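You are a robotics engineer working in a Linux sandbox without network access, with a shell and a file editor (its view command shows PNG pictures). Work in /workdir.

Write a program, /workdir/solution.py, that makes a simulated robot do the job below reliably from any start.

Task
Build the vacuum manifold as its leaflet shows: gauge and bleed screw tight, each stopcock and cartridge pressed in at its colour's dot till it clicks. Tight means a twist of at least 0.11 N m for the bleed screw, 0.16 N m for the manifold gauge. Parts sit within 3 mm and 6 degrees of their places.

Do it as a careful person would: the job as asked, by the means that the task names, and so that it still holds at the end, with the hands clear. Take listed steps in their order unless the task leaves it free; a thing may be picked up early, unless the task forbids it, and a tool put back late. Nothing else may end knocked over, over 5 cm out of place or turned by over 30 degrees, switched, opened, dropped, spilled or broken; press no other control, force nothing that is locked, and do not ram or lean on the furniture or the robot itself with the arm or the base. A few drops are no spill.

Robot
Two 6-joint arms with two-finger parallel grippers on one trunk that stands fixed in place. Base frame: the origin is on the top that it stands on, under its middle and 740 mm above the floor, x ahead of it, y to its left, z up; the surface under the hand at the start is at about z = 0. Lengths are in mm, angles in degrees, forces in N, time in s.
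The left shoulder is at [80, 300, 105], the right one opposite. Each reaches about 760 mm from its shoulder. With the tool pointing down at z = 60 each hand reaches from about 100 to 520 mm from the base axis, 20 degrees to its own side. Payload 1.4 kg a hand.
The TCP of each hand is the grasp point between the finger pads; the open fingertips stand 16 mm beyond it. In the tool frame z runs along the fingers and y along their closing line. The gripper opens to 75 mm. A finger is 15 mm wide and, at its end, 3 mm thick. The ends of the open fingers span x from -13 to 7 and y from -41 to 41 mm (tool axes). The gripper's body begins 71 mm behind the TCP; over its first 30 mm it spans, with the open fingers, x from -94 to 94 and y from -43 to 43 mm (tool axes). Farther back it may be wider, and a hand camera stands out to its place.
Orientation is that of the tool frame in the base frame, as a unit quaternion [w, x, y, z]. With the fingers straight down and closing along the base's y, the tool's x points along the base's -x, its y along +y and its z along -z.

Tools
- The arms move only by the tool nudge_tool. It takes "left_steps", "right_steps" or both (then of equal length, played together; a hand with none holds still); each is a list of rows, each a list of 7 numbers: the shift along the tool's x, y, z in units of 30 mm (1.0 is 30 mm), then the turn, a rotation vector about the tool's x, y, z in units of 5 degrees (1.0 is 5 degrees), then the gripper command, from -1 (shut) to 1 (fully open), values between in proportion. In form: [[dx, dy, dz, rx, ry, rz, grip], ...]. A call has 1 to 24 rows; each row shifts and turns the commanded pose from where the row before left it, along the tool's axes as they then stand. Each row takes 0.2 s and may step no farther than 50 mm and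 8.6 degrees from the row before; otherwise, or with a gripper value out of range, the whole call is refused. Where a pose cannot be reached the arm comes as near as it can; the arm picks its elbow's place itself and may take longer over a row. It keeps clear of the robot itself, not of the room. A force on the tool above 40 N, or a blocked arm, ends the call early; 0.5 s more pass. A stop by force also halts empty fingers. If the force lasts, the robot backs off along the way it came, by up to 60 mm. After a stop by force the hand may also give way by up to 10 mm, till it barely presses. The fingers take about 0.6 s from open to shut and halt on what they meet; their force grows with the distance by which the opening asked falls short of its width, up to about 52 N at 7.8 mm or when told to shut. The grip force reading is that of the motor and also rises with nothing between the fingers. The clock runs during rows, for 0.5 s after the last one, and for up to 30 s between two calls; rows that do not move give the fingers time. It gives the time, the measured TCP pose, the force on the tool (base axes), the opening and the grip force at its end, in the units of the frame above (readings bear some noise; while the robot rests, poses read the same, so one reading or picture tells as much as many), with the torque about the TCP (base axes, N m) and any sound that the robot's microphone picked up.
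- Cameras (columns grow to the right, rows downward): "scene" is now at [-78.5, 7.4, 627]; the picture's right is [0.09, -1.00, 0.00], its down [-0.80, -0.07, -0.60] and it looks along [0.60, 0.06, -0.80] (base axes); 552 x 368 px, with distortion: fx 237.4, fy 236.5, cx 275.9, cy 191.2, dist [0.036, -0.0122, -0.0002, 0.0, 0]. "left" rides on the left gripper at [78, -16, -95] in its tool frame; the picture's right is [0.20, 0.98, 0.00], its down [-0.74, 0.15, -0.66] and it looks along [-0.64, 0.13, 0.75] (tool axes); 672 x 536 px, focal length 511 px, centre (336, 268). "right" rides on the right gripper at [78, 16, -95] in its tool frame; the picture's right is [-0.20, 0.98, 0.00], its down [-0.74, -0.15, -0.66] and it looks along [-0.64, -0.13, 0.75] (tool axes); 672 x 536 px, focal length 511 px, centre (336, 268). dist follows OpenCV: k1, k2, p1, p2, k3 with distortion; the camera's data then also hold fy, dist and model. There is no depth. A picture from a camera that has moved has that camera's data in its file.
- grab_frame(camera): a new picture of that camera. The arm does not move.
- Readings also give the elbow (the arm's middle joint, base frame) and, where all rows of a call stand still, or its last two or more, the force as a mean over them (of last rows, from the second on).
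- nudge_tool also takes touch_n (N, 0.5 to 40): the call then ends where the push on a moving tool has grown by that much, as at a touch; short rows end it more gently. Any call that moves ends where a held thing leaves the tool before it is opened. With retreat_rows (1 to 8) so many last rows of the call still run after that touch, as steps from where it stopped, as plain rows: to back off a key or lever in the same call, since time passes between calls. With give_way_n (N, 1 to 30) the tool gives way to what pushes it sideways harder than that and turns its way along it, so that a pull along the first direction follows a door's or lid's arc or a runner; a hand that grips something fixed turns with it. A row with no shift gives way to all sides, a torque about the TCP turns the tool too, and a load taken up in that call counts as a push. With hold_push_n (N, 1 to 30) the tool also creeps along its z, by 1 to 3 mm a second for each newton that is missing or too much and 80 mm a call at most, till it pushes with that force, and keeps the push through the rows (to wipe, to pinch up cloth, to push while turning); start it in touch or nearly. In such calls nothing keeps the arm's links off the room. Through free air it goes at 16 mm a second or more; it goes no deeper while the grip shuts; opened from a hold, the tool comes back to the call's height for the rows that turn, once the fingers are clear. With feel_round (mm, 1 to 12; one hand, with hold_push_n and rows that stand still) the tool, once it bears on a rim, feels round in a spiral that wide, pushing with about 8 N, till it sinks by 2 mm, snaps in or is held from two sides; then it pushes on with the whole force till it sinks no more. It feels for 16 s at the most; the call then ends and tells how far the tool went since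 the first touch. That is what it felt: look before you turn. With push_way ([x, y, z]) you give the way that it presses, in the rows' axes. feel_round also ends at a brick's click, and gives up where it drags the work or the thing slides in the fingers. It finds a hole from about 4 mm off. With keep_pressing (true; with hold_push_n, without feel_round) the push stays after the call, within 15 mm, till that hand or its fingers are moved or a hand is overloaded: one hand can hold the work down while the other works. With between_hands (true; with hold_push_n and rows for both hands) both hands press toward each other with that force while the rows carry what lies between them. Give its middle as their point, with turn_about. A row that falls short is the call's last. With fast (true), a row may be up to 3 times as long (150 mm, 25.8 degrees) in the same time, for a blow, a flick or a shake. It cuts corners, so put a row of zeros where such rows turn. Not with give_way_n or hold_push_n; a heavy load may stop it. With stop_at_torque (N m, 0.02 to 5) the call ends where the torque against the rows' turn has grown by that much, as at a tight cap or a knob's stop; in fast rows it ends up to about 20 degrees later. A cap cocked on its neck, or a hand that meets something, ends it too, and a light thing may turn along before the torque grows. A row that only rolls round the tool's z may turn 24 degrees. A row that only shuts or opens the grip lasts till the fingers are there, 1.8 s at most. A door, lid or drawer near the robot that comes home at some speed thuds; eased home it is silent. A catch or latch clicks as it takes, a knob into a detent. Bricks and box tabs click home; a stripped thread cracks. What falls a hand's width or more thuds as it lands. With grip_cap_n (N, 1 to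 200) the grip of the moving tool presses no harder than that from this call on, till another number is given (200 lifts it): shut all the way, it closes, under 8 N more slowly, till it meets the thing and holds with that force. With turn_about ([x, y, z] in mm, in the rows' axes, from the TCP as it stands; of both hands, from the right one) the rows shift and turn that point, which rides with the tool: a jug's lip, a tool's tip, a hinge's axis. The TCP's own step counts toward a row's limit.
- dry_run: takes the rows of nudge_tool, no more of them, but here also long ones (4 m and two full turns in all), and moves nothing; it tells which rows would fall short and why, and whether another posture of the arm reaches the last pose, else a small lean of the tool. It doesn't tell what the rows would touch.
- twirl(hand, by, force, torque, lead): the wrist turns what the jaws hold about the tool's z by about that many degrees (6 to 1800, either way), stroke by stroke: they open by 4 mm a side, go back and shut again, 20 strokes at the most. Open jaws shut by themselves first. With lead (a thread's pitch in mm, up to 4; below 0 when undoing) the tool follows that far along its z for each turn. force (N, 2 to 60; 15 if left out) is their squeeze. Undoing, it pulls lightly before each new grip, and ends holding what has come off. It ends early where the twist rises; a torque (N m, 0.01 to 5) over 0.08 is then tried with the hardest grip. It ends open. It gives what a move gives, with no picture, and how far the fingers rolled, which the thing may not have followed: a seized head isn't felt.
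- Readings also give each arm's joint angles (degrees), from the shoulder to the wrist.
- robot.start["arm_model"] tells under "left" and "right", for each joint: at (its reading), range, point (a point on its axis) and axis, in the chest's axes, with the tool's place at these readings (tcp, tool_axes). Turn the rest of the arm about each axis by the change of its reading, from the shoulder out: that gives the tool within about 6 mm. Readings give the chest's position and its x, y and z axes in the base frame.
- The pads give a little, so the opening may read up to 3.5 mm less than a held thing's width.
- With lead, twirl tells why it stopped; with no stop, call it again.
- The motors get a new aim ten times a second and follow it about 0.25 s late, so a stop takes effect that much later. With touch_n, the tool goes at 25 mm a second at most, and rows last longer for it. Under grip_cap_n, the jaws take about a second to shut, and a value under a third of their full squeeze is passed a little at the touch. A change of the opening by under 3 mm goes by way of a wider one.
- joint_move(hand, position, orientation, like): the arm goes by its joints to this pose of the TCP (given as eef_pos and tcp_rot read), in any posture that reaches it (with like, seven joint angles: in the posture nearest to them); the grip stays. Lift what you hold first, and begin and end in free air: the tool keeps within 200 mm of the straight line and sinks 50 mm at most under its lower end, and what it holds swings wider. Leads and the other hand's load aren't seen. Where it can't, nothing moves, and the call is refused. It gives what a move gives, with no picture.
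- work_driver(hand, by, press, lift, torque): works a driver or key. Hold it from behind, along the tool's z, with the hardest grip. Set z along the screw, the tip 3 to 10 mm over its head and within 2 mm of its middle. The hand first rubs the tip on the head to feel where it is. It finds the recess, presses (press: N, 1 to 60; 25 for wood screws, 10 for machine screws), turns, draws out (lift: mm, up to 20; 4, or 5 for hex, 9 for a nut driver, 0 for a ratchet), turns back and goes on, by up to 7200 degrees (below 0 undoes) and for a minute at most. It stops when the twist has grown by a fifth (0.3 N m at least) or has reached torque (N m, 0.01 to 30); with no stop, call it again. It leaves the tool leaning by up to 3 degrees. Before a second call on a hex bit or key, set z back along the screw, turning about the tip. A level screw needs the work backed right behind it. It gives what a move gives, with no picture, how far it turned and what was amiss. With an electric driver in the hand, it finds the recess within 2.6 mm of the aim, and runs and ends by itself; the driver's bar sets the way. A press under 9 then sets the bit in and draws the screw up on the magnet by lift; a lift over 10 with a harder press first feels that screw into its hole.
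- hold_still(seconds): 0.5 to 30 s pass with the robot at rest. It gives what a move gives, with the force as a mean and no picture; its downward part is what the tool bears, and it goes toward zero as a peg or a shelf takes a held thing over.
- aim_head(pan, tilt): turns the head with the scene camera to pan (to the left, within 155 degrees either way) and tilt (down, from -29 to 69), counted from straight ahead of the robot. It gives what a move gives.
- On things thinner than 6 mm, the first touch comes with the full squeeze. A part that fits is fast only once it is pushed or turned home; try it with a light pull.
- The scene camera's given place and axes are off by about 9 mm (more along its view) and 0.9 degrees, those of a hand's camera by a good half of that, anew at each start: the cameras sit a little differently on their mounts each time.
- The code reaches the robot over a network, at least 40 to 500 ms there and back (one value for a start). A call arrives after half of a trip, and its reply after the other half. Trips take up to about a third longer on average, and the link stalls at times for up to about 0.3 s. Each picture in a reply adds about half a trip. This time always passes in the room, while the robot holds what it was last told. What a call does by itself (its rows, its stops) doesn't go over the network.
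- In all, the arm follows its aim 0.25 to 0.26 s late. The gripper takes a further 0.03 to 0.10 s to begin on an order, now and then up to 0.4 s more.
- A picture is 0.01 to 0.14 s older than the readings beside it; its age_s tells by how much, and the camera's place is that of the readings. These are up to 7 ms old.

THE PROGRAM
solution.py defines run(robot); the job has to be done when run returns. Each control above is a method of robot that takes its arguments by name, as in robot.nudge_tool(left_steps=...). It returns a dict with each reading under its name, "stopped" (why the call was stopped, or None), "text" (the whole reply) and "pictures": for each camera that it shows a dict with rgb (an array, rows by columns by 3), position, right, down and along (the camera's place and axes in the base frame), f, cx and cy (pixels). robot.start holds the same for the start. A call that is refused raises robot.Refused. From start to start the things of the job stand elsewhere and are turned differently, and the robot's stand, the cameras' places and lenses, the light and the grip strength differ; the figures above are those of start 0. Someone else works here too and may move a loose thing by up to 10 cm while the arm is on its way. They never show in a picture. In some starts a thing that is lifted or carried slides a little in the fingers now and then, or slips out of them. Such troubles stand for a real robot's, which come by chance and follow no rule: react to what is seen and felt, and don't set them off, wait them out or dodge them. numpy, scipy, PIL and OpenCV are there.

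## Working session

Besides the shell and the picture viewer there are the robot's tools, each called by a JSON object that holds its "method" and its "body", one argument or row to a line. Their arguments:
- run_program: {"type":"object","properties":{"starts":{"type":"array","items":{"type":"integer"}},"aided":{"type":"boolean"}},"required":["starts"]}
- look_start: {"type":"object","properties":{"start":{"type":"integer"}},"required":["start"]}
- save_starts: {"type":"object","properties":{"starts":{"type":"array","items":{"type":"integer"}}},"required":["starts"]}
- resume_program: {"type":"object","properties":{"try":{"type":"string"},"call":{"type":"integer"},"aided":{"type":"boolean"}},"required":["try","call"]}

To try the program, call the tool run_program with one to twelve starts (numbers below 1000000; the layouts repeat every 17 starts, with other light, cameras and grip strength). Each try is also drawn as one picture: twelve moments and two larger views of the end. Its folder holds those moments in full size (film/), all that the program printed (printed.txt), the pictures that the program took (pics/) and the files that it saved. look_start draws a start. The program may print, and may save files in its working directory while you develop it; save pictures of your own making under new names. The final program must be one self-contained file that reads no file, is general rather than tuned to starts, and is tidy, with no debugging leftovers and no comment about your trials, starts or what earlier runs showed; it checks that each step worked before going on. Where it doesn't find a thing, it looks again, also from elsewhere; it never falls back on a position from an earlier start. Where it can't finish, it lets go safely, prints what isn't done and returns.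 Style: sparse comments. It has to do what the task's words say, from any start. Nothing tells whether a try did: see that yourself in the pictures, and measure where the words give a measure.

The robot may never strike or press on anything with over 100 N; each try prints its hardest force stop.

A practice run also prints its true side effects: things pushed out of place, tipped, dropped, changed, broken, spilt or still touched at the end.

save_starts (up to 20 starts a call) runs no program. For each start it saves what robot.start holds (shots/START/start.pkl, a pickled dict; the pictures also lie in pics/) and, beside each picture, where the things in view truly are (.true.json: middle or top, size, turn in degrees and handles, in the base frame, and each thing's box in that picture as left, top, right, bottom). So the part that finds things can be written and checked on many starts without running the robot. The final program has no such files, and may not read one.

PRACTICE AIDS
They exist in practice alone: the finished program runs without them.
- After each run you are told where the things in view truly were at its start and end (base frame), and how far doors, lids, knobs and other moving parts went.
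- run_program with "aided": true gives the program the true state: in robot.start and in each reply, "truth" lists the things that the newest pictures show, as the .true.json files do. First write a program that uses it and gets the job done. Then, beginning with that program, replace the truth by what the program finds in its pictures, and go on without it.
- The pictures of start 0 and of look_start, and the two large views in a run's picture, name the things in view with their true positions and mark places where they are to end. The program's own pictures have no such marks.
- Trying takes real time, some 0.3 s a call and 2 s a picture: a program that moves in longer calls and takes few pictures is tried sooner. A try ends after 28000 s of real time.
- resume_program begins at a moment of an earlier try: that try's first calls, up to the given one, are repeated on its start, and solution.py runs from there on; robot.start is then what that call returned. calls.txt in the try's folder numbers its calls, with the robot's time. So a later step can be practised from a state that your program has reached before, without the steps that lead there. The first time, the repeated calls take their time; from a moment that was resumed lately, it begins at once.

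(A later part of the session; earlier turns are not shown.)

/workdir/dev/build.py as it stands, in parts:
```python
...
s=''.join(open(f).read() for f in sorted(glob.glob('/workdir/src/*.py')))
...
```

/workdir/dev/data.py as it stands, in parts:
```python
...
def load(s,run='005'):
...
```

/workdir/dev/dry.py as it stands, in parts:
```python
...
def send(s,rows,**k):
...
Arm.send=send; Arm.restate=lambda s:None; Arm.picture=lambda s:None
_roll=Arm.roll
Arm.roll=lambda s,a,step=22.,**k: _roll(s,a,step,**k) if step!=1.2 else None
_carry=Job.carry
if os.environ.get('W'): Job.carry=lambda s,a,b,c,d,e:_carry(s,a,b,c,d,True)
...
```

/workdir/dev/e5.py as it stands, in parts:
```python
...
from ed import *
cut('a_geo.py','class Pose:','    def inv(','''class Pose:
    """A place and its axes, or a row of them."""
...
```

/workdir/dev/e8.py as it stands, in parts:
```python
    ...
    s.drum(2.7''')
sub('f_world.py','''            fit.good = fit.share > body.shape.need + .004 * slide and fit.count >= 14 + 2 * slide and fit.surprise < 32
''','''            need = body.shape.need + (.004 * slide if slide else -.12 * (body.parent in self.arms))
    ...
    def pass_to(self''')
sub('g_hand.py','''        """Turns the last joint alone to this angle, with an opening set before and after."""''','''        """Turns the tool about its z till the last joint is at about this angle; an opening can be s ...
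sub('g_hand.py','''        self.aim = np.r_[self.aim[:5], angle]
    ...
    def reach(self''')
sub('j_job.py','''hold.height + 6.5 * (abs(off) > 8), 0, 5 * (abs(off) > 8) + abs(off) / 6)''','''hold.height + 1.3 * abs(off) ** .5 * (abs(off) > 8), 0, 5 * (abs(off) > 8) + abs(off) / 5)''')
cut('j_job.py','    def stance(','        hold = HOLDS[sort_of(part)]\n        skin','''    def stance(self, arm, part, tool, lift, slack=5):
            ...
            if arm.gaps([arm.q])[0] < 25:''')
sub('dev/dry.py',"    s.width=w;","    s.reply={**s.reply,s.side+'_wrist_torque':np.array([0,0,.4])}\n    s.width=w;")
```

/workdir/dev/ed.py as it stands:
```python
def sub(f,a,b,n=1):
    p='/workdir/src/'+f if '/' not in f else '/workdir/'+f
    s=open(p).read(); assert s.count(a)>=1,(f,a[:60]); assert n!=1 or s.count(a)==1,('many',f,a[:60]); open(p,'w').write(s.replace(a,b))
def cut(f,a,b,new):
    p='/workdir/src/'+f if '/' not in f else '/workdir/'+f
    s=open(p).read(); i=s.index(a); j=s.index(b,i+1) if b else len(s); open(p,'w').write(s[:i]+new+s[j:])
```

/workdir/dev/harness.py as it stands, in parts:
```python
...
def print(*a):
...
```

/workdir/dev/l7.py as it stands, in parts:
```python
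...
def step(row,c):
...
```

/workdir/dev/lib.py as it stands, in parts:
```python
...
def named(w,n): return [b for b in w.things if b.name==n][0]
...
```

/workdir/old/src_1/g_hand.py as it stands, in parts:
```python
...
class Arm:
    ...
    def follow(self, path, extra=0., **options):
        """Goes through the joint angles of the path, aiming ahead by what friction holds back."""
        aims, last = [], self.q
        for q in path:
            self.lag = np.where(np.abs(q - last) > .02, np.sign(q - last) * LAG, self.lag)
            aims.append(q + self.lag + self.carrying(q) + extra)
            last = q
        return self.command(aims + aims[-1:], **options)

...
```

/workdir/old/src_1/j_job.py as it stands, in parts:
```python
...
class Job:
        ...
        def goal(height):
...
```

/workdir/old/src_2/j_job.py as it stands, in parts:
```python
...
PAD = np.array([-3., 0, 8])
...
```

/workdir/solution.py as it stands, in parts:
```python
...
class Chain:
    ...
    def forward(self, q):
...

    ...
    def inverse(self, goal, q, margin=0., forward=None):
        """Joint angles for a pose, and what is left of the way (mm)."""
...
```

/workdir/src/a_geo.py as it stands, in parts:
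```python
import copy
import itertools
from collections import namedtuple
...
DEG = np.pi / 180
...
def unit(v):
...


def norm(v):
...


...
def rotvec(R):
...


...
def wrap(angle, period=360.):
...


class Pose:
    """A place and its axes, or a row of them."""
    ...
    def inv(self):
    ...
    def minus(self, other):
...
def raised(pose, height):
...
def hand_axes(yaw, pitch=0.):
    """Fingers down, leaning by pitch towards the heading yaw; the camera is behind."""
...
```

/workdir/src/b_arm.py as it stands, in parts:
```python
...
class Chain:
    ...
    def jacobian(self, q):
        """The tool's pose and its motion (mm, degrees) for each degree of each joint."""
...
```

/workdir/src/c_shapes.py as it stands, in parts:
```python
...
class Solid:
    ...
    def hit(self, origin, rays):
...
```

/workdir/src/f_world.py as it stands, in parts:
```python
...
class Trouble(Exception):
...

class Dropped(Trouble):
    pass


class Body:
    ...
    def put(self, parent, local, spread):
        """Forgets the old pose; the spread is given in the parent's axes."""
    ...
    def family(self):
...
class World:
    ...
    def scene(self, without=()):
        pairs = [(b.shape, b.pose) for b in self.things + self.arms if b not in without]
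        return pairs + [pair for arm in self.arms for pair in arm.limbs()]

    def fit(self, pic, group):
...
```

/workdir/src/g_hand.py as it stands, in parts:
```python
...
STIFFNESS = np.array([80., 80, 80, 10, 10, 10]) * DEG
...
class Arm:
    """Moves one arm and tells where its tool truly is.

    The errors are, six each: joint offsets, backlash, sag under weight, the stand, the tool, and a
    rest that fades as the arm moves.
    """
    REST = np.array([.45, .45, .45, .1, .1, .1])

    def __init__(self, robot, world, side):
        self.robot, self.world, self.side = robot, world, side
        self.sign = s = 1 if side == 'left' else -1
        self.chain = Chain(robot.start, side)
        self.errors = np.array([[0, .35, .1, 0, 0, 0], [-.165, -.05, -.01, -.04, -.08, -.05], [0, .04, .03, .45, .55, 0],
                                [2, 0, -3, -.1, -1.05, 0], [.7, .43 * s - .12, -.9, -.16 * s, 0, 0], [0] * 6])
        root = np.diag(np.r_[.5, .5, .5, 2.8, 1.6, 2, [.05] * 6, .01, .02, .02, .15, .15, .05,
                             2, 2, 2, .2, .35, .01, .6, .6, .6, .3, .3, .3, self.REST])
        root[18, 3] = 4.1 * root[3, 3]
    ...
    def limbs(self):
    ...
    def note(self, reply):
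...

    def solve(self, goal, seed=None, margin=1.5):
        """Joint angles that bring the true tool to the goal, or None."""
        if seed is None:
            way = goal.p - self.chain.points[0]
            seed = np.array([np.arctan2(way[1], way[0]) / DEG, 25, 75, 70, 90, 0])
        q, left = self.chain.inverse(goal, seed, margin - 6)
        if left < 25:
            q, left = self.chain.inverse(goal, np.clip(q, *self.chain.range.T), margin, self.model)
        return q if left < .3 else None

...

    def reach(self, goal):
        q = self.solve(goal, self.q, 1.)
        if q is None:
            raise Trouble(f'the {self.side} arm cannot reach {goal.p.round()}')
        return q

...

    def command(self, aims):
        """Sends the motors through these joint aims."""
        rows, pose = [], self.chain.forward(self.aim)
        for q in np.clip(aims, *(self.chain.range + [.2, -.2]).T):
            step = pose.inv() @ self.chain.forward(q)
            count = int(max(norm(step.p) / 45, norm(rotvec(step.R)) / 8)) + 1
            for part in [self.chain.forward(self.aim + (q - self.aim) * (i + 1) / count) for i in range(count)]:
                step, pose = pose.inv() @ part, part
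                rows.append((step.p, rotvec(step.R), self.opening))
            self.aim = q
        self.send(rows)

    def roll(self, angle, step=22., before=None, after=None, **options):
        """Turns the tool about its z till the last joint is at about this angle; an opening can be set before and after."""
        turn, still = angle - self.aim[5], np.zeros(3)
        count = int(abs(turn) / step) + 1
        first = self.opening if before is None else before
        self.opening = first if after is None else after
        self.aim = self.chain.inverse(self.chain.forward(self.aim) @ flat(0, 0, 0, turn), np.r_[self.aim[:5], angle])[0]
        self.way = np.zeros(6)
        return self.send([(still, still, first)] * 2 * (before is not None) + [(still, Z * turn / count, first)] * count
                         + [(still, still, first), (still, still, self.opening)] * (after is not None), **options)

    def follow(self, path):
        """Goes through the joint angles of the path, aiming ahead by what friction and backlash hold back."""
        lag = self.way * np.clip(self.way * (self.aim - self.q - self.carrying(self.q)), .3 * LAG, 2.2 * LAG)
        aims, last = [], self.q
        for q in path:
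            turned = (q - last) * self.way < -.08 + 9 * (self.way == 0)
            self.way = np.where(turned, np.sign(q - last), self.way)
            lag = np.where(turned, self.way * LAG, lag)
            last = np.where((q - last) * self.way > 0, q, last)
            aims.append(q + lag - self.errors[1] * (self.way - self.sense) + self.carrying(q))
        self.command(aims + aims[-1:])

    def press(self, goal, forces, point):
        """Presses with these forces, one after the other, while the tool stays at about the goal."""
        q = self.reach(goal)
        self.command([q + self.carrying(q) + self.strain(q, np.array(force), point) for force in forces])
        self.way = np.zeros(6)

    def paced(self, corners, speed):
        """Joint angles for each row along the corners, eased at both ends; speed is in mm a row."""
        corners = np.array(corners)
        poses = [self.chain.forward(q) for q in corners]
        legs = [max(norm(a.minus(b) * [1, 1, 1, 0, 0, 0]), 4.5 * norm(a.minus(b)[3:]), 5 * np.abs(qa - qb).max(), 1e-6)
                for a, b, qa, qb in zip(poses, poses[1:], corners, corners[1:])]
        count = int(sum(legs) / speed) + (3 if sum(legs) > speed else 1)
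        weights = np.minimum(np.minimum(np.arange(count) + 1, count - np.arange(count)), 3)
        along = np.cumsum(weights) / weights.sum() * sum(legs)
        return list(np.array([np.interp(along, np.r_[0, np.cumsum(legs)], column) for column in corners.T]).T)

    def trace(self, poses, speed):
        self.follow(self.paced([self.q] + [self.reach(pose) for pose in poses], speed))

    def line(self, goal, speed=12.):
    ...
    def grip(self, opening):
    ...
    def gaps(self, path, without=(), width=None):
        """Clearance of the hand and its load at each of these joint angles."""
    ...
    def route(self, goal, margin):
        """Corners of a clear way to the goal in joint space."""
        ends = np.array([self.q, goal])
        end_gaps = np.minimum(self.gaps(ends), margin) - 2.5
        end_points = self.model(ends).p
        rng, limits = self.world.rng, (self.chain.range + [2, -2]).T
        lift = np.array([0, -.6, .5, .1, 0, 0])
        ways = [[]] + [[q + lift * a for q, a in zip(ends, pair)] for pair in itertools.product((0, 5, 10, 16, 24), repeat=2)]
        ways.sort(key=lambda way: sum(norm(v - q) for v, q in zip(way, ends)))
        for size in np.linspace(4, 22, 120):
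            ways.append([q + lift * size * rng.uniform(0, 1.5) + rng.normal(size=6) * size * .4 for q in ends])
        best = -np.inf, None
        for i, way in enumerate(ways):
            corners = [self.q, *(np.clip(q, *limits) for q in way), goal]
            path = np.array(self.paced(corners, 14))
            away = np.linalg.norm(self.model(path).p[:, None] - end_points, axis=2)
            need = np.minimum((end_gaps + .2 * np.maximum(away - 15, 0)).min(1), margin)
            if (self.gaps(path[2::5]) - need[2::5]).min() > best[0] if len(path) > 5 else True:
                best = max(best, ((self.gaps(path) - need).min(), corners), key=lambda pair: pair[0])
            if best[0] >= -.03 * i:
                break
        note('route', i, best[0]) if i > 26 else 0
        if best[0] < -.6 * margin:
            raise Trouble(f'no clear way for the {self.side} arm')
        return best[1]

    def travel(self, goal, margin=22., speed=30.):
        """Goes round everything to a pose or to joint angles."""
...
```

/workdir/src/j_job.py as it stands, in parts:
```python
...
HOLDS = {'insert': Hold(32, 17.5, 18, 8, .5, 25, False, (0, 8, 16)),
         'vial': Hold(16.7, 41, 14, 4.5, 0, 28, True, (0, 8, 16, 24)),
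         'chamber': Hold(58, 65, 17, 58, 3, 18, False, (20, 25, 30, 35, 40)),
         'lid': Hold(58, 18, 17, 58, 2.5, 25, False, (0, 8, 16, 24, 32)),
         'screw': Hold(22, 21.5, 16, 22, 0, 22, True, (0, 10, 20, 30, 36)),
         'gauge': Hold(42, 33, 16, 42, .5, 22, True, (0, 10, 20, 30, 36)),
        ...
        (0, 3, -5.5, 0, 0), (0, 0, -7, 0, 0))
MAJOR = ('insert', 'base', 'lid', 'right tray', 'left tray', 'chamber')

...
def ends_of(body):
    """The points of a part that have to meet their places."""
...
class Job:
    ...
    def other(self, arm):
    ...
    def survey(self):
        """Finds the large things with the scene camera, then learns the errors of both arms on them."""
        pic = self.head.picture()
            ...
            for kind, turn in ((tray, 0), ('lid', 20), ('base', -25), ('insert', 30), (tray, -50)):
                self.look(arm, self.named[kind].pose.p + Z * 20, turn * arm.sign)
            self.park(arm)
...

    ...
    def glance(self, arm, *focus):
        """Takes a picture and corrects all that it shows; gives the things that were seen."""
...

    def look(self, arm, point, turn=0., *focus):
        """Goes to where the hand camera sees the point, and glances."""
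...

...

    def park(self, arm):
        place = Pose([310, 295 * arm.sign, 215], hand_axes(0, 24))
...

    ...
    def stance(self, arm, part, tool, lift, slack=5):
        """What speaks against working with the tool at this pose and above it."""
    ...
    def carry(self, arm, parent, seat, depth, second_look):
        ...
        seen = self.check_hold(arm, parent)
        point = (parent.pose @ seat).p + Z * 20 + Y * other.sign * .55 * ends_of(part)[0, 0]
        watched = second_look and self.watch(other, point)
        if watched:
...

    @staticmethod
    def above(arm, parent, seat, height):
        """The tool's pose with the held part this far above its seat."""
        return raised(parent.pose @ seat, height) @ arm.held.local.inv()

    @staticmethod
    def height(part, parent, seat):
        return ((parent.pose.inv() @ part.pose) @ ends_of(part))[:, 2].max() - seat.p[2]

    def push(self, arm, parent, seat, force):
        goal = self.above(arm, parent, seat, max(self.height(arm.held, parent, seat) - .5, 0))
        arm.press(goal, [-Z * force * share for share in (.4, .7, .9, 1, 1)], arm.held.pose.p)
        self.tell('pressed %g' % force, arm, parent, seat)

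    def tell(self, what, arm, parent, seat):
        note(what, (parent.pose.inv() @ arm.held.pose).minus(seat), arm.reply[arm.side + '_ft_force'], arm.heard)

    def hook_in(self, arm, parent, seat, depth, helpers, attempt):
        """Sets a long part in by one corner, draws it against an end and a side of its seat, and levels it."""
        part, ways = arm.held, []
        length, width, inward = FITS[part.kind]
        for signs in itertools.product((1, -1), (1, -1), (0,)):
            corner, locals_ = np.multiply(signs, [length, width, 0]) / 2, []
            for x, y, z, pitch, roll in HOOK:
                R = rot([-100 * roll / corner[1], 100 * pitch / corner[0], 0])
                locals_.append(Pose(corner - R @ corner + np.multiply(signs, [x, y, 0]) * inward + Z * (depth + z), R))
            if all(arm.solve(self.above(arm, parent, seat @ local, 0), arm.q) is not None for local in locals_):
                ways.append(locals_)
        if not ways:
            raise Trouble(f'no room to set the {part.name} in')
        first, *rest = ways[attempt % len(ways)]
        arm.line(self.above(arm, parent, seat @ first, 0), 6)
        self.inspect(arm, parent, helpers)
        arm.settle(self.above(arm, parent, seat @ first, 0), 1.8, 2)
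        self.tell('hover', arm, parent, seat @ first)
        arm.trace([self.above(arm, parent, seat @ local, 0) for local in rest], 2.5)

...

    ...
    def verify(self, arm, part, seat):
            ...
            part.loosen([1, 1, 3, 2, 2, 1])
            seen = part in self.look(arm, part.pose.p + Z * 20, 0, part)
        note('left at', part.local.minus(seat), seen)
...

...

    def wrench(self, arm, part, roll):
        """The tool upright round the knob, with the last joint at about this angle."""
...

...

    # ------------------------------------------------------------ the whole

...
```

```bash
cd /workdir; cat > dev/e9.py <<'E'
from ed import *
sub('f_world.py','''for arm in self.arms for pair in arm.limbs()]
''','''for arm in self.arms if arm not in without for pair in arm.limbs()]

    def in_sight(self, point, eyes, without):
        """Which of the eyes have a free view of the point."""
        rays, free = unit(eyes - point), np.ones(len(eyes), bool)
        for shape, pose in self.scene(without):
            for solid in shape.solids:
                if solid.colour is not None:
                    free &= solid.hit(pose.inv() @ point, rays @ pose.R) == np.inf
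        return free
''')
cut('j_job.py','    def look(','    def park(','''    @staticmethod
    def viewpoint(arm, point, turn, pitch, distance):
        """The tool's pose for a view of the point just past the fingertips; turn counts from the arm's plane."""
        R = hand_axes(arm.bearing(point) + turn, pitch)
        return Pose(point - R @ (arm.camera.local.p + unit([-.5, .1 * arm.sign, .86]) * distance), R)

    def view(self, arm, point, tools, without=()):
        """Goes to the first of the poses that has room and a free view of the point; false if none has."""
        eyes = np.array([tool @ arm.camera.local.p for tool in tools])
        for tool in itertools.compress(tools, self.world.in_sight(point, eyes, [arm, *without])):
            q = arm.solve(tool)
            if q is not None and arm.gaps([q])[0] > 33:
                with contextlib.suppress(Blocked):
                    arm.travel(q, 30)
                    return True
        return False

    def look(self, arm, body, turn=0., point=None):
        """Looks at a thing from nearby; true if it was seen."""
        point = body.pose @ (Z * body.shape.skin[:, 2].max()) if point is None else point
        tools = [self.viewpoint(arm, point, turn + swing, pitch, distance) for pitch, distance, swing
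                 in itertools.product((5, 15, 25, -8, 38), (215, 240, 265), (0, -25, 25))]
        return self.view(arm, point, tools, body.family()) and body in self.glance(arm, body)

    def watch(self, arm, part):
        """Brings the free hand to where it sees the other hand's part from another side."""
        point = min(part.pose @ (ends_of(part) * .6 + Z * 10), key=lambda end: norm(end - arm.pose.p))
        sight = unit(point - self.other(arm).camera.pose.p)
        tools = {}
        for turn, pitch, distance in itertools.product((0, -20, 20, -40, 40), (0, 15, 30, 45, 60), (230, 280, 330, 390)):
            tool = self.viewpoint(arm, point, turn, pitch, distance)
            tools[tool] = distance / 3 + abs(turn) / 2 + 60 * abs(unit(point - tool @ arm.camera.local.p) @ sight)
        return self.view(arm, point, sorted(tools, key=tools.get), [part])

''')
sub('a_geo.py','import copy\n','import contextlib\nimport copy\n')
sub('f_world.py','class Dropped(Trouble):','class Blocked(Trouble):\n    pass\n\n\nclass Dropped(Trouble):')
sub('g_hand.py',"raise Trouble(f'no clear way","raise Blocked(f'no clear way")
sub('j_job.py',"self.look(arm, self.named[kind].pose.p + Z * 20, turn * arm.sign)","self.look(arm, self.named[kind], turn * arm.sign)")
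sub('j_job.py',"seen = part in self.look(arm, part.pose.p + Z * 20, 0, part)","seen = self.look(arm, part)")
sub('j_job.py','''        point = (parent.pose @ seat).p + Z * 20 + Y * other.sign * .55 * ends_of(part)[0, 0]
        watched = second_look and self.watch(other, point)''','''        watched = second_look and self.watch(other, part)''')
sub('g_hand.py','''    def solve(self''','''    def bearing(self, point):
        way = point - self.chain.points[0]
        return np.arctan2(way[1], way[0]) / DEG

    def solve(self''')
sub('g_hand.py','''            way = goal.p - self.chain.points[0]
            seed = np.array([np.arctan2(way[1], way[0]) / DEG, 25''','''            seed = np.array([self.bearing(goal.p) * self.chain.axes[0, 2], 25''')
cut('g_hand.py','    def command(','        rows, pose','''    def command(self, aims, **options):
        """Sends the motors through these joint aims."""
''')
sub('g_hand.py','        self.send(rows)\n','        return self.send(rows, **options)\n')
cut('g_hand.py','    def roll(','    def follow(','')
sub('g_hand.py','def follow(self, path):','def follow(self, path, **options):')
sub('g_hand.py','        self.command(aims + aims[-1:])','        return self.command(aims + aims[-1:], **options)')
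sub('g_hand.py','''    def paced(''','''    def twist(self, torque):
        """Bears on what the fingers hold with this torque (N m) for a moment; gives the angle that it yielded."""
        was, strain = self.pose, self.chain.jacobian(self.q)[1][3:].T @ torque / STIFFNESS
        self.command([self.q + strain * share for share in (.4, .7, 1, 1)])
        self.way = np.zeros(6)
        return self.pose.minus(was)[3:] @ unit(torque)

    def paced(''')
sub('g_hand.py','norm(rotvec(step.R)) / 8)','norm(rotvec(step.R)) / 8.4)')
cut('j_job.py','    def wrench(','    # ------------------------------------------------------------ the whole','''    def wrench(self, arm, step, pitch, roll):
        """The tool round the knob, leaning by pitch and turned clockwise by roll from the arm's plane."""
        part = self.named[step.part]
        middle = part.parent.pose @ [*part.local.p[:2], step.tight + HOLDS[step.part].height + .5]
        R = hand_axes(arm.bearing(middle) - roll, pitch)
        return Pose(middle - R @ PAD, R)

    def tighten(self, step):
        part, hold = self.named[step.part], HOLDS[step.part]
        costs = {(arm, pitch): pitch / 3 + norm(part.pose.p - arm.chain.points[0]) / 20
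                 + max(self.stance(arm, part, self.wrench(arm, step, pitch, roll), 3) for roll in (-STROKE, -40, 0, 40, STROKE))
                 for arm in self.world.arms for pitch in (0, 8, 16, 24, 32)}
        arm, pitch = min(costs, key=costs.get)
        if costs[arm, pitch] == np.inf:
            raise Trouble(f'no way to turn the {part.name}')

        def sweep(start, end, pace=7.4, **options):
            rolls = np.linspace(start, end, int(abs(end - start) / pace) + 2)[1:]
            return arm.follow(arm.route_through([self.wrench(arm, step, pitch, roll) for roll in rolls]), **options)

        def take(opening):
            arm.grip(opening)
            if arm.width < hold.width - 3.5:
                raise Trouble(f'the fingers missed the {part.name}')

        def let_go():
            arm.command([arm.q])
            arm.grip(hold.width + 14)
            return wrap(arm.bearing(part.pose.p) - arm.pose.yaw + 180)

        self.park(self.other(arm))
        arm.opening = hold.width + 16
        hover = raised(self.wrench(arm, step, pitch + 12, 0), 32)
        arm.travel(hover)
        if part not in self.glance(arm, part):
            raise Trouble(f'the {part.name} is not where it was')
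        arm.line(self.wrench(arm, step, pitch, 0), 6)
        self.glance(arm, part)
        note('wrench', arm.side, pitch, costs[arm, pitch])
        roll = 0
        for _ in range(20):
            sweep(roll, -STROKE)
            note('back', arm.pose.minus(self.wrench(arm, step, pitch, -STROKE)))
            take(hold.width - 4)
            free = sweep(-STROKE, STROKE, stop_at_torque=.12)
            note('stroke', arm.width, arm.reply[arm.side + '_ft_force'], arm.reply[arm.side + '_wrist_torque'], arm.pose.minus(self.wrench(arm, step, pitch, STROKE)))
            roll = let_go()
            if not free:
                break
        sweep(roll, -45)
        take(0)
        sweep(-45, -3, 2, stop_at_torque=.25)
        note('twist', arm.q[5], arm.aim[5], arm.reply[arm.side + '_wrist_torque'], arm.heard)
        for _ in range(14):
            yielded = arm.twist(-Z * .58)
            note('hold', yielded, arm.reply[arm.side + '_wrist_torque'], arm.heard)
            if yielded < .45 and arm.reply[arm.side + '_wrist_torque'][2] > .32:
                break
        else:
            raise Trouble(f'the {part.name} is not tight')
        let_go()
        seat = Pose([*step.seat.p[:2], step.tight])
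        part.put(part.parent, seat, [.4, .4, 1.2, .3, .3, .01])
        arm.line(hover)
        self.verify(arm, part, seat)

''')
sub('j_job.py','arm.route_through(','arm.angles(')
sub('g_hand.py','''    def trace(self, poses, speed):
        self.follow(self.paced([self.q] + [self.reach(pose) for pose in poses], speed))
''','''    def angles(self, poses):
        return list(itertools.accumulate(poses, lambda q, pose: self.reach(pose, q), initial=self.q))[1:]

    def trace(self, poses, speed):
        self.follow(self.paced([self.q] + self.angles(poses), speed))
''')
sub('g_hand.py','''    def reach(self, goal):
        q = self.solve(goal, self.q, 1.)''','''    def reach(self, goal, seed):
        q = self.solve(goal, seed, 1.)''')
sub('g_hand.py','''        q = self.reach(goal)
        self.command([q + self.carrying''','''        q = self.reach(goal, self.q)
        self.command([q + self.carrying''')
sub('j_job.py',"MAJOR = (","STROKE = 81\nMAJOR = (")
sub('dev/dry.py',"_roll=Arm.roll\nArm.roll=lambda s,a,step=22.,**k: _roll(s,a,step,**k) if step!=1.2 else None\n","Arm.twist=lambda s,t:0\n")
E
cd dev; python e9.py; cd ..; python - <<'E'
import pickle
st=pickle.load(open('/workdir/shots/3/start.pkl','rb')); print(st['arm_model']['left']['axis'],st['arm_model']['left']['range'])
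E
export OMP_NUM_THREADS=1 W=1; (timeout 280 python dev/dry.py "[16,2]" > /tmp/dry1.txt 2>&1 &) ; timeout 280 python dev/dry.py "[15,8]" > /tmp/dry2.txt 2>&1; sleep 10; cat /tmp/dry1.txt /tmp/dry2.txt
```

```text
[[0.0, 0.0, -1.0], [0.0089, 1.0, 0.0], [0.0, 0.0, 0.0], [0.0089, 1.0, 0.0], [0.0089, 1.0, 0.0], [0.9999, -0.0089, -0.0129], [0.0129, 0.0062, 0.9999]] [[-148.0, 173.0], [-88.0, 118.0], [0.0, 0.0], [2.0, 175.0], [-88.0, 88.0], [2.0, 178.0], [-118.0, 118.0]]
16 68s 300 in:l0 v1:l0 v2:l0 v3:l0 v4:l0 ch:l20 li:l8 sc:l10 ga:l20 rs:r35 ys:r20 gs:r28 bs:r20 rc:r35 yc:r28 gc:r28 bc:r28
2 78s 297 in:l0 v1:l0 v2:l0 v3:l0 v4:l0 ch:l25 li:l8 sc:l10 ga:l20 rs:r28 NOWATCH ys:l28 gs:r20 bs:r20 rc:r28 NOWATCH yc:r28 gc:l28 bc:r20
15 89s 301 in:l0 v1:l0 v2:l0 v3:l0 v4:l0 ch:l20 li:l0 sc:l10 ga:l20 rs:r35 NOWATCH ys:r20 gs:r28 bs:r20 rc:r28 yc:r28 gc:r28 bc:r28
8 71s 297 in:l0 v1:l0 v2:l0 v3:l0 v4:l0 ch:r40 li:l8 sc:l10 ga:l20 rs:r35 ys:r28 gs:r20 bs:r20 rc:r28 yc:r28 gc:r28 bc:r28
```

```bash
cd /workdir; python - <<'E'
import sys; sys.path.insert(0,'dev')
from ed import *
sub('j_job.py','STROKE = 81','STROKE = 78')
sub('j_job.py','''            arm.command([arm.q])
            arm.grip(hold.width + 14)
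''','''            arm.opening = hold.width + 14
            arm.command([arm.q] * 3)
''')
E
cp -r src old/src_3; python dev/build.py
```

```text
(no output)
```

{"method": "run_program", "body": {
  "starts": [2,5,6,8,9,11,15,16],
  "aided": true
}}

```text
start 2: the program ran to its end; ended at 31 s after 5 calls; force stops 0; side effects: none; picture: runs/016_start2/film.png
truly, at the start (base frame, mm): manifold base middle [260.0, 24.0, 9.0], turned -91.0 degrees; vial insert middle [159.0, -46.0, 9.0], turned -71.0 degrees; amber vial middle [302.0, 333.0, 32.0], turned -88.0 degrees; amber vial middle [304.0, 281.0, 32.0], turned -88.0 degrees; amber vial middle [350.0, 335.0, 32.0], turned -88.0 degrees; amber vial middle [352.0, 283.0, 32.0], turned -88.0 degrees; manifold chamber middle [460.0, 10.0, 37.0], turned -87.0 degrees; manifold lid middle [367.0, 80.0, 9.0], turned -85.0 degrees; bleed screw middle [238.0, 331.0, 26.0], turned -88.0 degrees; manifold gauge middle [240.0, 279.0, 33.0], turned -88.0 degrees; red stopcock middle [270.0, -219.0, 31.0], turned -110.0 degrees; yellow stopcock middle [187.0, -189.0, 31.0], turned -110.0 degrees; green stopcock middle [311.0, -234.0, 31.0], turned -110.0 degrees; blue stopcock middle [228.0, -204.0, 31.0], turned -110.0 degrees; red cartridge middle [216.0, -251.0, 40.0], turned -110.0 degrees; yellow cartridge middle [299.0, -281.0, 40.0], turned -110.0 degrees
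truly, at the end (base frame, mm): manifold base middle [260.0, 24.0, 9.0], turned -91.0 degrees; vial insert middle [159.0, -46.0, 9.0], turned -71.0 degrees; amber vial middle [302.0, 333.0, 32.0], turned -88.0 degrees; amber vial middle [304.0, 281.0, 32.0], turned -88.0 degrees; amber vial middle [350.0, 335.0, 32.0], turned -88.0 degrees; amber vial middle [352.0, 283.0, 32.0], turned -88.0 degrees; manifold chamber middle [460.0, 10.0, 37.0], turned -87.0 degrees; manifold lid middle [367.0, 80.0, 9.0], turned -85.0 degrees; bleed screw middle [238.0, 331.0, 26.0], turned -88.0 degrees; manifold gauge middle [240.0, 279.0, 33.0], turned -88.0 degrees; red stopcock middle [270.0, -219.0, 31.0], turned -110.0 degrees; yellow stopcock middle [187.0, -189.0, 31.0], turned -110.0 degrees; green stopcock middle [311.0, -234.0, 31.0], turned -110.0 degrees; blue stopcock middle [228.0, -204.0, 31.0], turned -110.0 degrees; red cartridge middle [216.0, -251.0, 40.0], turned -110.0 degrees; yellow cartridge middle [299.0, -281.0, 40.0], turned -110.0 degrees
[2] ENDED AttributeError("'Arm' object has no attribute 'parent'")

start 5: the program ran to its end; ended at 31 s after 5 calls; force stops 0; side effects: none; picture: runs/016_start5/film.png
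truly, at the start (base frame, mm): manifold base middle [314.0, 25.0, 9.0], turned -91.0 degrees; vial insert middle [197.0, -3.0, 9.0], turned -81.0 degrees; amber vial middle [315.0, 282.0, 32.0], turned -121.0 degrees; amber vial middle [288.0, 237.0, 32.0], turned -121.0 degrees; amber vial middle [356.0, 257.0, 32.0], turned -121.0 degrees; amber vial middle [329.0, 212.0, 32.0], turned -121.0 degrees; manifold chamber middle [498.0, -30.0, 37.0], turned -84.0 degrees; manifold lid middle [412.0, 20.0, 9.0], turned -90.0 degrees; bleed screw middle [260.0, 314.0, 26.0], turned -121.0 degrees; manifold gauge middle [233.0, 270.0, 33.0], turned -121.0 degrees; red stopcock middle [329.0, -241.0, 31.0], turned -104.0 degrees; yellow stopcock middle [243.0, -219.0, 31.0], turned -104.0 degrees; green stopcock middle [371.0, -252.0, 31.0], turned -104.0 degrees; blue stopcock middle [286.0, -230.0, 31.0], turned -104.0 degrees; red cartridge middle [278.0, -278.0, 40.0], turned -104.0 degrees; yellow cartridge middle [364.0, -299.0, 40.0], turned -104.0 degrees
truly, at the end (base frame, mm): manifold base middle [314.0, 25.0, 9.0], turned -91.0 degrees; vial insert middle [197.0, -3.0, 9.0], turned -81.0 degrees; amber vial middle [315.0, 282.0, 32.0], turned -121.0 degrees; amber vial middle [288.0, 237.0, 32.0], turned -121.0 degrees; amber vial middle [356.0, 257.0, 32.0], turned -121.0 degrees; amber vial middle [329.0, 212.0, 32.0], turned -121.0 degrees; manifold chamber middle [498.0, -30.0, 37.0], turned -84.0 degrees; manifold lid middle [412.0, 20.0, 9.0], turned -90.0 degrees; bleed screw middle [260.0, 314.0, 26.0], turned -121.0 degrees; manifold gauge middle [233.0, 270.0, 33.0], turned -121.0 degrees; red stopcock middle [329.0, -241.0, 31.0], turned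 -104.0 degrees; yellow stopcock middle [243.0, -219.0, 31.0], turned -104.0 degrees; green stopcock middle [371.0, -252.0, 31.0], turned -104.0 degrees; blue stopcock middle [286.0, -230.0, 31.0], turned -104.0 degrees; red cartridge middle [278.0, -278.0, 40.0], turned -104.0 degrees; yellow cartridge middle [364.0, -299.0, 40.0], turned -104.0 degrees
[2] ENDED AttributeError("'Arm' object has no attribute 'parent'")

start 6: the program ran to its end; ended at 32 s after 5 calls; force stops 0; side effects: none; picture: runs/016_start6/film.png
truly, at the start (base frame, mm): manifold base middle [313.0, 14.0, 9.0], turned -91.0 degrees; vial insert middle [196.0, 54.0, 9.0], turned -77.0 degrees; amber vial middle [434.0, 281.0, 32.0], turned -100.0 degrees; amber vial middle [425.0, 230.0, 32.0], turned -100.0 degrees; amber vial middle [481.0, 273.0, 32.0], turned -100.0 degrees; amber vial middle [472.0, 221.0, 32.0], turned -100.0 degrees; manifold chamber middle [502.0, 56.0, 37.0], turned -95.0 degrees; manifold lid middle [405.0, -36.0, 9.0], turned -91.0 degrees; bleed screw middle [371.0, 292.0, 26.0], turned -100.0 degrees; manifold gauge middle [362.0, 241.0, 33.0], turned -100.0 degrees; red stopcock middle [365.0, -218.0, 31.0], turned -92.0 degrees; yellow stopcock middle [277.0, -216.0, 31.0], turned -92.0 degrees; green stopcock middle [408.0, -219.0, 31.0], turned -92.0 degrees; blue stopcock middle [321.0, -217.0, 31.0], turned -92.0 degrees; red cartridge middle [324.0, -265.0, 40.0], turned -92.0 degrees; yellow cartridge middle [412.0, -267.0, 40.0], turned -92.0 degrees
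truly, at the end (base frame, mm): manifold base middle [313.0, 14.0, 9.0], turned -91.0 degrees; vial insert middle [196.0, 54.0, 9.0], turned -77.0 degrees; amber vial middle [434.0, 281.0, 32.0], turned -100.0 degrees; amber vial middle [425.0, 230.0, 32.0], turned -100.0 degrees; amber vial middle [481.0, 273.0, 32.0], turned -100.0 degrees; amber vial middle [472.0, 221.0, 32.0], turned -100.0 degrees; manifold chamber middle [502.0, 56.0, 37.0], turned -95.0 degrees; manifold lid middle [405.0, -36.0, 9.0], turned -91.0 degrees; bleed screw middle [371.0, 292.0, 26.0], turned -100.0 degrees; manifold gauge middle [362.0, 241.0, 33.0], turned -100.0 degrees; red stopcock middle [365.0, -218.0, 31.0], turned -92.0 degrees; yellow stopcock middle [277.0, -216.0, 31.0], turned -92.0 degrees; green stopcock middle [408.0, -219.0, 31.0], turned -92.0 degrees; blue stopcock middle [321.0, -217.0, 31.0], turned -92.0 degrees; red cartridge middle [324.0, -265.0, 40.0], turned -92.0 degrees; yellow cartridge middle [412.0, -267.0, 40.0], turned -92.0 degrees
[2] ENDED AttributeError("'Arm' object has no attribute 'parent'")

start 8: the program ran to its end; ended at 31 s after 5 calls; force stops 0; side effects: none; picture: runs/016_start8/film.png
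truly, at the start (base frame, mm): manifold base middle [300.0, -24.0, 9.0], turned -91.0 degrees; vial insert middle [182.0, -5.0, 9.0], turned -62.0 degrees; amber vial middle [258.0, 247.0, 32.0], turned -79.0 degrees; amber vial middle [268.0, 196.0, 32.0], turned -79.0 degrees; amber vial middle [305.0, 256.0, 32.0], turned -79.0 degrees; amber vial middle [315.0, 205.0, 32.0], turned -79.0 degrees; manifold chamber middle [517.0, -30.0, 37.0], turned -92.0 degrees; manifold lid middle [411.0, -3.0, 9.0], turned -87.0 degrees; bleed screw middle [195.0, 234.0, 26.0], turned -79.0 degrees; manifold gauge middle [205.0, 183.0, 33.0], turned -79.0 degrees; red stopcock middle [339.0, -227.0, 31.0], turned -107.0 degrees; yellow stopcock middle [255.0, -200.0, 31.0], turned -107.0 degrees; green stopcock middle [381.0, -240.0, 31.0], turned -107.0 degrees; blue stopcock middle [297.0, -213.0, 31.0], turned -107.0 degrees; red cartridge middle [287.0, -261.0, 40.0], turned -107.0 degrees; yellow cartridge middle [371.0, -287.0, 40.0], turned -107.0 degrees
truly, at the end (base frame, mm): manifold base middle [300.0, -24.0, 9.0], turned -91.0 degrees; vial insert middle [182.0, -5.0, 9.0], turned -62.0 degrees; amber vial middle [258.0, 247.0, 32.0], turned -79.0 degrees; amber vial middle [268.0, 196.0, 32.0], turned -79.0 degrees; amber vial middle [305.0, 256.0, 32.0], turned -79.0 degrees; amber vial middle [315.0, 205.0, 32.0], turned -79.0 degrees; manifold chamber middle [517.0, -30.0, 37.0], turned -92.0 degrees; manifold lid middle [411.0, -3.0, 9.0], turned -87.0 degrees; bleed screw middle [195.0, 234.0, 26.0], turned -79.0 degrees; manifold gauge middle [205.0, 183.0, 33.0], turned -79.0 degrees; red stopcock middle [339.0, -227.0, 31.0], turned -107.0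 degrees; yellow stopcock middle [255.0, -200.0, 31.0], turned -107.0 degrees; green stopcock middle [381.0, -240.0, 31.0], turned -107.0 degrees; blue stopcock middle [297.0, -213.0, 31.0], turned -107.0 degrees; red cartridge middle [287.0, -261.0, 40.0], turned -107.0 degrees; yellow cartridge middle [371.0, -287.0, 40.0], turned -107.0 degrees
[2] ENDED AttributeError("'Arm' object has no attribute 'parent'")

start 9: the program ran to its end; ended at 32 s after 5 calls; force stops 0; side effects: none; picture: runs/016_start9/film.png
truly, at the start (base frame, mm): manifold base middle [317.0, -37.0, 9.0], turned -88.0 degrees; vial insert middle [205.0, -82.0, 9.0], turned -60.0 degrees; amber vial middle [303.0, 233.0, 32.0], turned -105.0 degrees; amber vial middle [289.0, 183.0, 32.0], turned -105.0 degrees; amber vial middle [349.0, 220.0, 32.0], turned -105.0 degrees; amber vial middle [336.0, 170.0, 32.0], turned -105.0 degrees; manifold chamber middle [512.0, -43.0, 37.0], turned -81.0 degrees; manifold lid middle [412.0, -30.0, 9.0], turned -90.0 degrees; bleed screw middle [241.0, 250.0, 26.0], turned -105.0 degrees; manifold gauge middle [227.0, 200.0, 33.0], turned -105.0 degrees; red stopcock middle [492.0, -220.0, 31.0], turned -92.0 degrees; yellow stopcock middle [404.0, -218.0, 31.0], turned -92.0 degrees; green stopcock middle [536.0, -221.0, 31.0], turned -92.0 degrees; blue stopcock middle [448.0, -219.0, 31.0], turned -92.0 degrees; red cartridge middle [451.0, -267.0, 40.0], turned -92.0 degrees; yellow cartridge middle [539.0, -269.0, 40.0], turned -92.0 degrees
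truly, at the end (base frame, mm): manifold base middle [317.0, -37.0, 9.0], turned -88.0 degrees; vial insert middle [205.0, -82.0, 9.0], turned -60.0 degrees; amber vial middle [303.0, 233.0, 32.0], turned -105.0 degrees; amber vial middle [289.0, 183.0, 32.0], turned -105.0 degrees; amber vial middle [349.0, 220.0, 32.0], turned -105.0 degrees; amber vial middle [336.0, 170.0, 32.0], turned -105.0 degrees; manifold chamber middle [512.0, -43.0, 37.0], turned -81.0 degrees; manifold lid middle [412.0, -30.0, 9.0], turned -90.0 degrees; bleed screw middle [241.0, 250.0, 26.0], turned -105.0 degrees; manifold gauge middle [227.0, 200.0, 33.0], turned -105.0 degrees; red stopcock middle [492.0, -220.0, 31.0], turned -92.0 degrees; yellow stopcock middle [404.0, -218.0, 31.0], turned -92.0 degrees; green stopcock middle [536.0, -221.0, 31.0], turned -92.0 degrees; blue stopcock middle [448.0, -219.0, 31.0], turned -92.0 degrees; red cartridge middle [451.0, -267.0, 40.0], turned -92.0 degrees; yellow cartridge middle [539.0, -269.0, 40.0], turned -92.0 degrees
[2] ENDED AttributeError("'Arm' object has no attribute 'parent'")

start 11: the program ran to its end; ended at 31 s after 5 calls; force stops 0; side effects: none; picture: runs/016_start11/film.png
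truly, at the start (base frame, mm): manifold base middle [268.0, 9.0, 9.0], turned -88.0 degrees; vial insert middle [122.0, 12.0, 9.0], turned -107.0 degrees; amber vial middle [370.0, 277.0, 32.0], turned -120.0 degrees; amber vial middle [344.0, 232.0, 32.0], turned -120.0 degrees; amber vial middle [411.0, 253.0, 32.0], turned -120.0 degrees; amber vial middle [385.0, 208.0, 32.0], turned -120.0 degrees; manifold chamber middle [444.0, -83.0, 37.0], turned -93.0 degrees; manifold lid middle [362.0, 20.0, 9.0], turned -90.0 degrees; bleed screw middle [314.0, 309.0, 26.0], turned -120.0 degrees; manifold gauge middle [288.0, 264.0, 33.0], turned -120.0 degrees; red stopcock middle [318.0, -185.0, 31.0], turned -88.0 degrees; yellow stopcock middle [230.0, -188.0, 31.0], turned -88.0 degrees; green stopcock middle [362.0, -183.0, 31.0], turned -88.0 degrees; blue stopcock middle [274.0, -186.0, 31.0], turned -88.0 degrees; red cartridge middle [281.0, -234.0, 40.0], turned -88.0 degrees; yellow cartridge middle [368.0, -230.0, 40.0], turned -88.0 degrees
truly, at the end (base frame, mm): manifold base middle [268.0, 9.0, 9.0], turned -88.0 degrees; vial insert middle [122.0, 12.0, 9.0], turned -107.0 degrees; amber vial middle [370.0, 277.0, 32.0], turned -120.0 degrees; amber vial middle [344.0, 232.0, 32.0], turned -120.0 degrees; amber vial middle [411.0, 253.0, 32.0], turned -120.0 degrees; amber vial middle [385.0, 208.0, 32.0], turned -120.0 degrees; manifold chamber middle [444.0, -83.0, 37.0], turned -93.0 degrees; manifold lid middle [362.0, 20.0, 9.0], turned -90.0 degrees; bleed screw middle [314.0, 309.0, 26.0], turned -120.0 degrees; manifold gauge middle [288.0, 264.0, 33.0], turned -120.0 degrees; red stopcock middle [318.0, -185.0, 31.0], turned -88.0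 degrees; yellow stopcock middle [230.0, -188.0, 31.0], turned -88.0 degrees; green stopcock middle [362.0, -183.0, 31.0], turned -88.0 degrees; blue stopcock middle [274.0, -186.0, 31.0], turned -88.0 degrees; red cartridge middle [281.0, -234.0, 40.0], turned -88.0 degrees; yellow cartridge middle [368.0, -230.0, 40.0], turned -88.0 degrees
[2] ENDED AttributeError("'Arm' object has no attribute 'parent'")

start 15: the program ran to its end; ended at 31 s after 5 calls; force stops 0; side effects: none; picture: runs/016_start15/film.png
truly, at the start (base frame, mm): manifold base middle [259.0, 24.0, 9.0], turned -90.0 degrees; vial insert middle [137.0, 26.0, 9.0], turned -107.0 degrees; amber vial middle [292.0, 283.0, 32.0], turned -98.0 degrees; amber vial middle [284.0, 231.0, 32.0], turned -98.0 degrees; amber vial middle [339.0, 276.0, 32.0], turned -98.0 degrees; amber vial middle [332.0, 225.0, 32.0], turned -98.0 degrees; manifold chamber middle [457.0, 30.0, 37.0], turned -96.0 degrees; manifold lid middle [354.0, 21.0, 9.0], turned -89.0 degrees; bleed screw middle [228.0, 292.0, 26.0], turned -98.0 degrees; manifold gauge middle [221.0, 240.0, 33.0], turned -98.0 degrees; red stopcock middle [284.0, -192.0, 31.0], turned -110.0 degrees; yellow stopcock middle [201.0, -162.0, 31.0], turned -110.0 degrees; green stopcock middle [325.0, -207.0, 31.0], turned -110.0 degrees; blue stopcock middle [242.0, -177.0, 31.0], turned -110.0 degrees; red cartridge middle [230.0, -224.0, 40.0], turned -110.0 degrees; yellow cartridge middle [313.0, -253.0, 40.0], turned -110.0 degrees
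truly, at the end (base frame, mm): manifold base middle [259.0, 24.0, 9.0], turned -90.0 degrees; vial insert middle [137.0, 26.0, 9.0], turned -107.0 degrees; amber vial middle [292.0, 283.0, 32.0], turned -98.0 degrees; amber vial middle [284.0, 231.0, 32.0], turned -98.0 degrees; amber vial middle [339.0, 276.0, 32.0], turned -98.0 degrees; amber vial middle [332.0, 225.0, 32.0], turned -98.0 degrees; manifold chamber middle [457.0, 30.0, 37.0], turned -96.0 degrees; manifold lid middle [354.0, 21.0, 9.0], turned -89.0 degrees; bleed screw middle [228.0, 292.0, 26.0], turned -98.0 degrees; manifold gauge middle [221.0, 240.0, 33.0], turned -98.0 degrees; red stopcock middle [284.0, -192.0, 31.0], turned -110.0 degrees; yellow stopcock middle [201.0, -162.0, 31.0], turned -110.0 degrees; green stopcock middle [325.0, -207.0, 31.0], turned -110.0 degrees; blue stopcock middle [242.0, -177.0, 31.0], turned -110.0 degrees; red cartridge middle [230.0, -224.0, 40.0], turned -110.0 degrees; yellow cartridge middle [313.0, -253.0, 40.0], turned -110.0 degrees
[2] ENDED AttributeError("'Arm' object has no attribute 'parent'")

start 16: the program ran to its end; ended at 31 s after 5 calls; force stops 0; side effects: none; picture: runs/016_start16/film.png
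truly, at the start (base frame, mm): manifold base middle [312.0, 27.0, 9.0], turned -88.0 degrees; vial insert middle [213.0, -32.0, 9.0], turned -90.0 degrees; amber vial middle [309.0, 302.0, 32.0], turned -121.0 degrees; amber vial middle [282.0, 257.0, 32.0], turned -121.0 degrees; amber vial middle [350.0, 278.0, 32.0], turned -121.0 degrees; amber vial middle [324.0, 233.0, 32.0], turned -121.0 degrees; manifold chamber middle [495.0, 78.0, 37.0], turned -91.0 degrees; manifold lid middle [413.0, 24.0, 9.0], turned -87.0 degrees; bleed screw middle [254.0, 334.0, 26.0], turned -121.0 degrees; manifold gauge middle [227.0, 290.0, 33.0], turned -121.0 degrees; red stopcock middle [282.0, -232.0, 31.0], turned -62.0 degrees; yellow stopcock middle [204.0, -274.0, 31.0], turned -62.0 degrees; green stopcock middle [320.0, -212.0, 31.0], turned -62.0 degrees; blue stopcock middle [243.0, -253.0, 31.0], turned -62.0 degrees; red cartridge middle [270.0, -293.0, 40.0], turned -62.0 degrees; yellow cartridge middle [347.0, -252.0, 40.0], turned -62.0 degrees
truly, at the end (base frame, mm): manifold base middle [312.0, 27.0, 9.0], turned -88.0 degrees; vial insert middle [213.0, -32.0, 9.0], turned -90.0 degrees; amber vial middle [309.0, 302.0, 32.0], turned -121.0 degrees; amber vial middle [282.0, 257.0, 32.0], turned -121.0 degrees; amber vial middle [350.0, 278.0, 32.0], turned -121.0 degrees; amber vial middle [324.0, 233.0, 32.0], turned -121.0 degrees; manifold chamber middle [495.0, 78.0, 37.0], turned -91.0 degrees; manifold lid middle [413.0, 24.0, 9.0], turned -87.0 degrees; bleed screw middle [254.0, 334.0, 26.0], turned -121.0 degrees; manifold gauge middle [227.0, 290.0, 33.0], turned -121.0 degrees; red stopcock middle [282.0, -232.0, 31.0], turned -62.0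 degrees; yellow stopcock middle [204.0, -274.0, 31.0], turned -62.0 degrees; green stopcock middle [320.0, -212.0, 31.0], turned -62.0 degrees; blue stopcock middle [243.0, -253.0, 31.0], turned -62.0 degrees; red cartridge middle [270.0, -293.0, 40.0], turned -62.0 degrees; yellow cartridge middle [347.0, -252.0, 40.0], turned -62.0 degrees
[2] ENDED AttributeError("'Arm' object has no attribute 'parent'")
```

```bash
cd /workdir; rm -rf runs/016_*; python - <<'E'
import sys; sys.path.insert(0,'dev')
from ed import *
sub('g_hand.py','''    REST = np.array([.45, .45, .45, .1, .1, .1])
''','''    REST = np.array([.45, .45, .45, .1, .1, .1])
    parent = None
''')
E
cat > dev/smoke.py <<'E'
"""runs the built solution.py against a stub that moves as told and shows stale pictures"""
import sys,os,pickle,runpy,numpy as np,shutil
os.makedirs('/tmp/smoke',exist_ok=True); os.chdir('/tmp/smoke')
G=runpy.run_path('/workdir/solution.py'); G=G['run'].__globals__
from scipy.spatial.transform import Rotation as Ro
st=pickle.load(open('/workdir/shots/3/start.pkl','rb'))
class Stub:
    class Refused(Exception): pass
    def __init__(s):
        s.start=st; s.r={k:v for k,v in st.items() if k not in('arm_model',)}; s.r['text']=''; s.r['stopped']=None; s.n=0
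        s.ch={a:G['Chain'](st,a) for a in('left','right')}; s.q={a:np.array(st[a+'_joint angles'])[G['JOINTS']] for a in s.ch}
    def grab_frame(s,camera): return s.r
    def aim_head(s,**k): return s.r
    def joint_move(s,**k): return s.r
    def nudge_tool(s,**k):
        s.n+=1
        if s.n>int(sys.argv[1]): raise SystemExit('smoke ok')
        a='left' if 'left_steps' in k else 'right'; c=s.ch[a]; p=c.forward(s.q[a])
        for r in k[a+'_steps']:
            p=p@G['Pose'](np.array(r[:3])*30,G['rot'](np.array(r[3:6])*5)); s.q[a]=c.inverse(p,s.q[a])[0]
        x,y,z,w=Ro.from_matrix(p.R).as_quat()
        s.r={**s.r,a+'_joint angles':list(np.insert(s.q[a],2,0)),a+'_eef_pos':list(p.p),a+'_tcp_rot':[w,x,y,z],a+'_gripper_width':(r[6]+1)*37.5}
        return s.r
G['run'](Stub())
E
python dev/build.py; OMP_NUM_THREADS=1 timeout 400 python dev/smoke.py 30; tail -3 /tmp/smoke/notes.txt | cut -c1-200
```

```text
[41] the insert is not where it was; trying again
[48] the insert is not where it was; trying again
[55] the insert is not where it was; trying again
[62] the insert is not where it was; trying again
[65] ENDED Trouble('the insert could not be fitted')

  [65] ENDED Trouble('the insert could not be fitted')
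== end call 68 105s cpu 102
```

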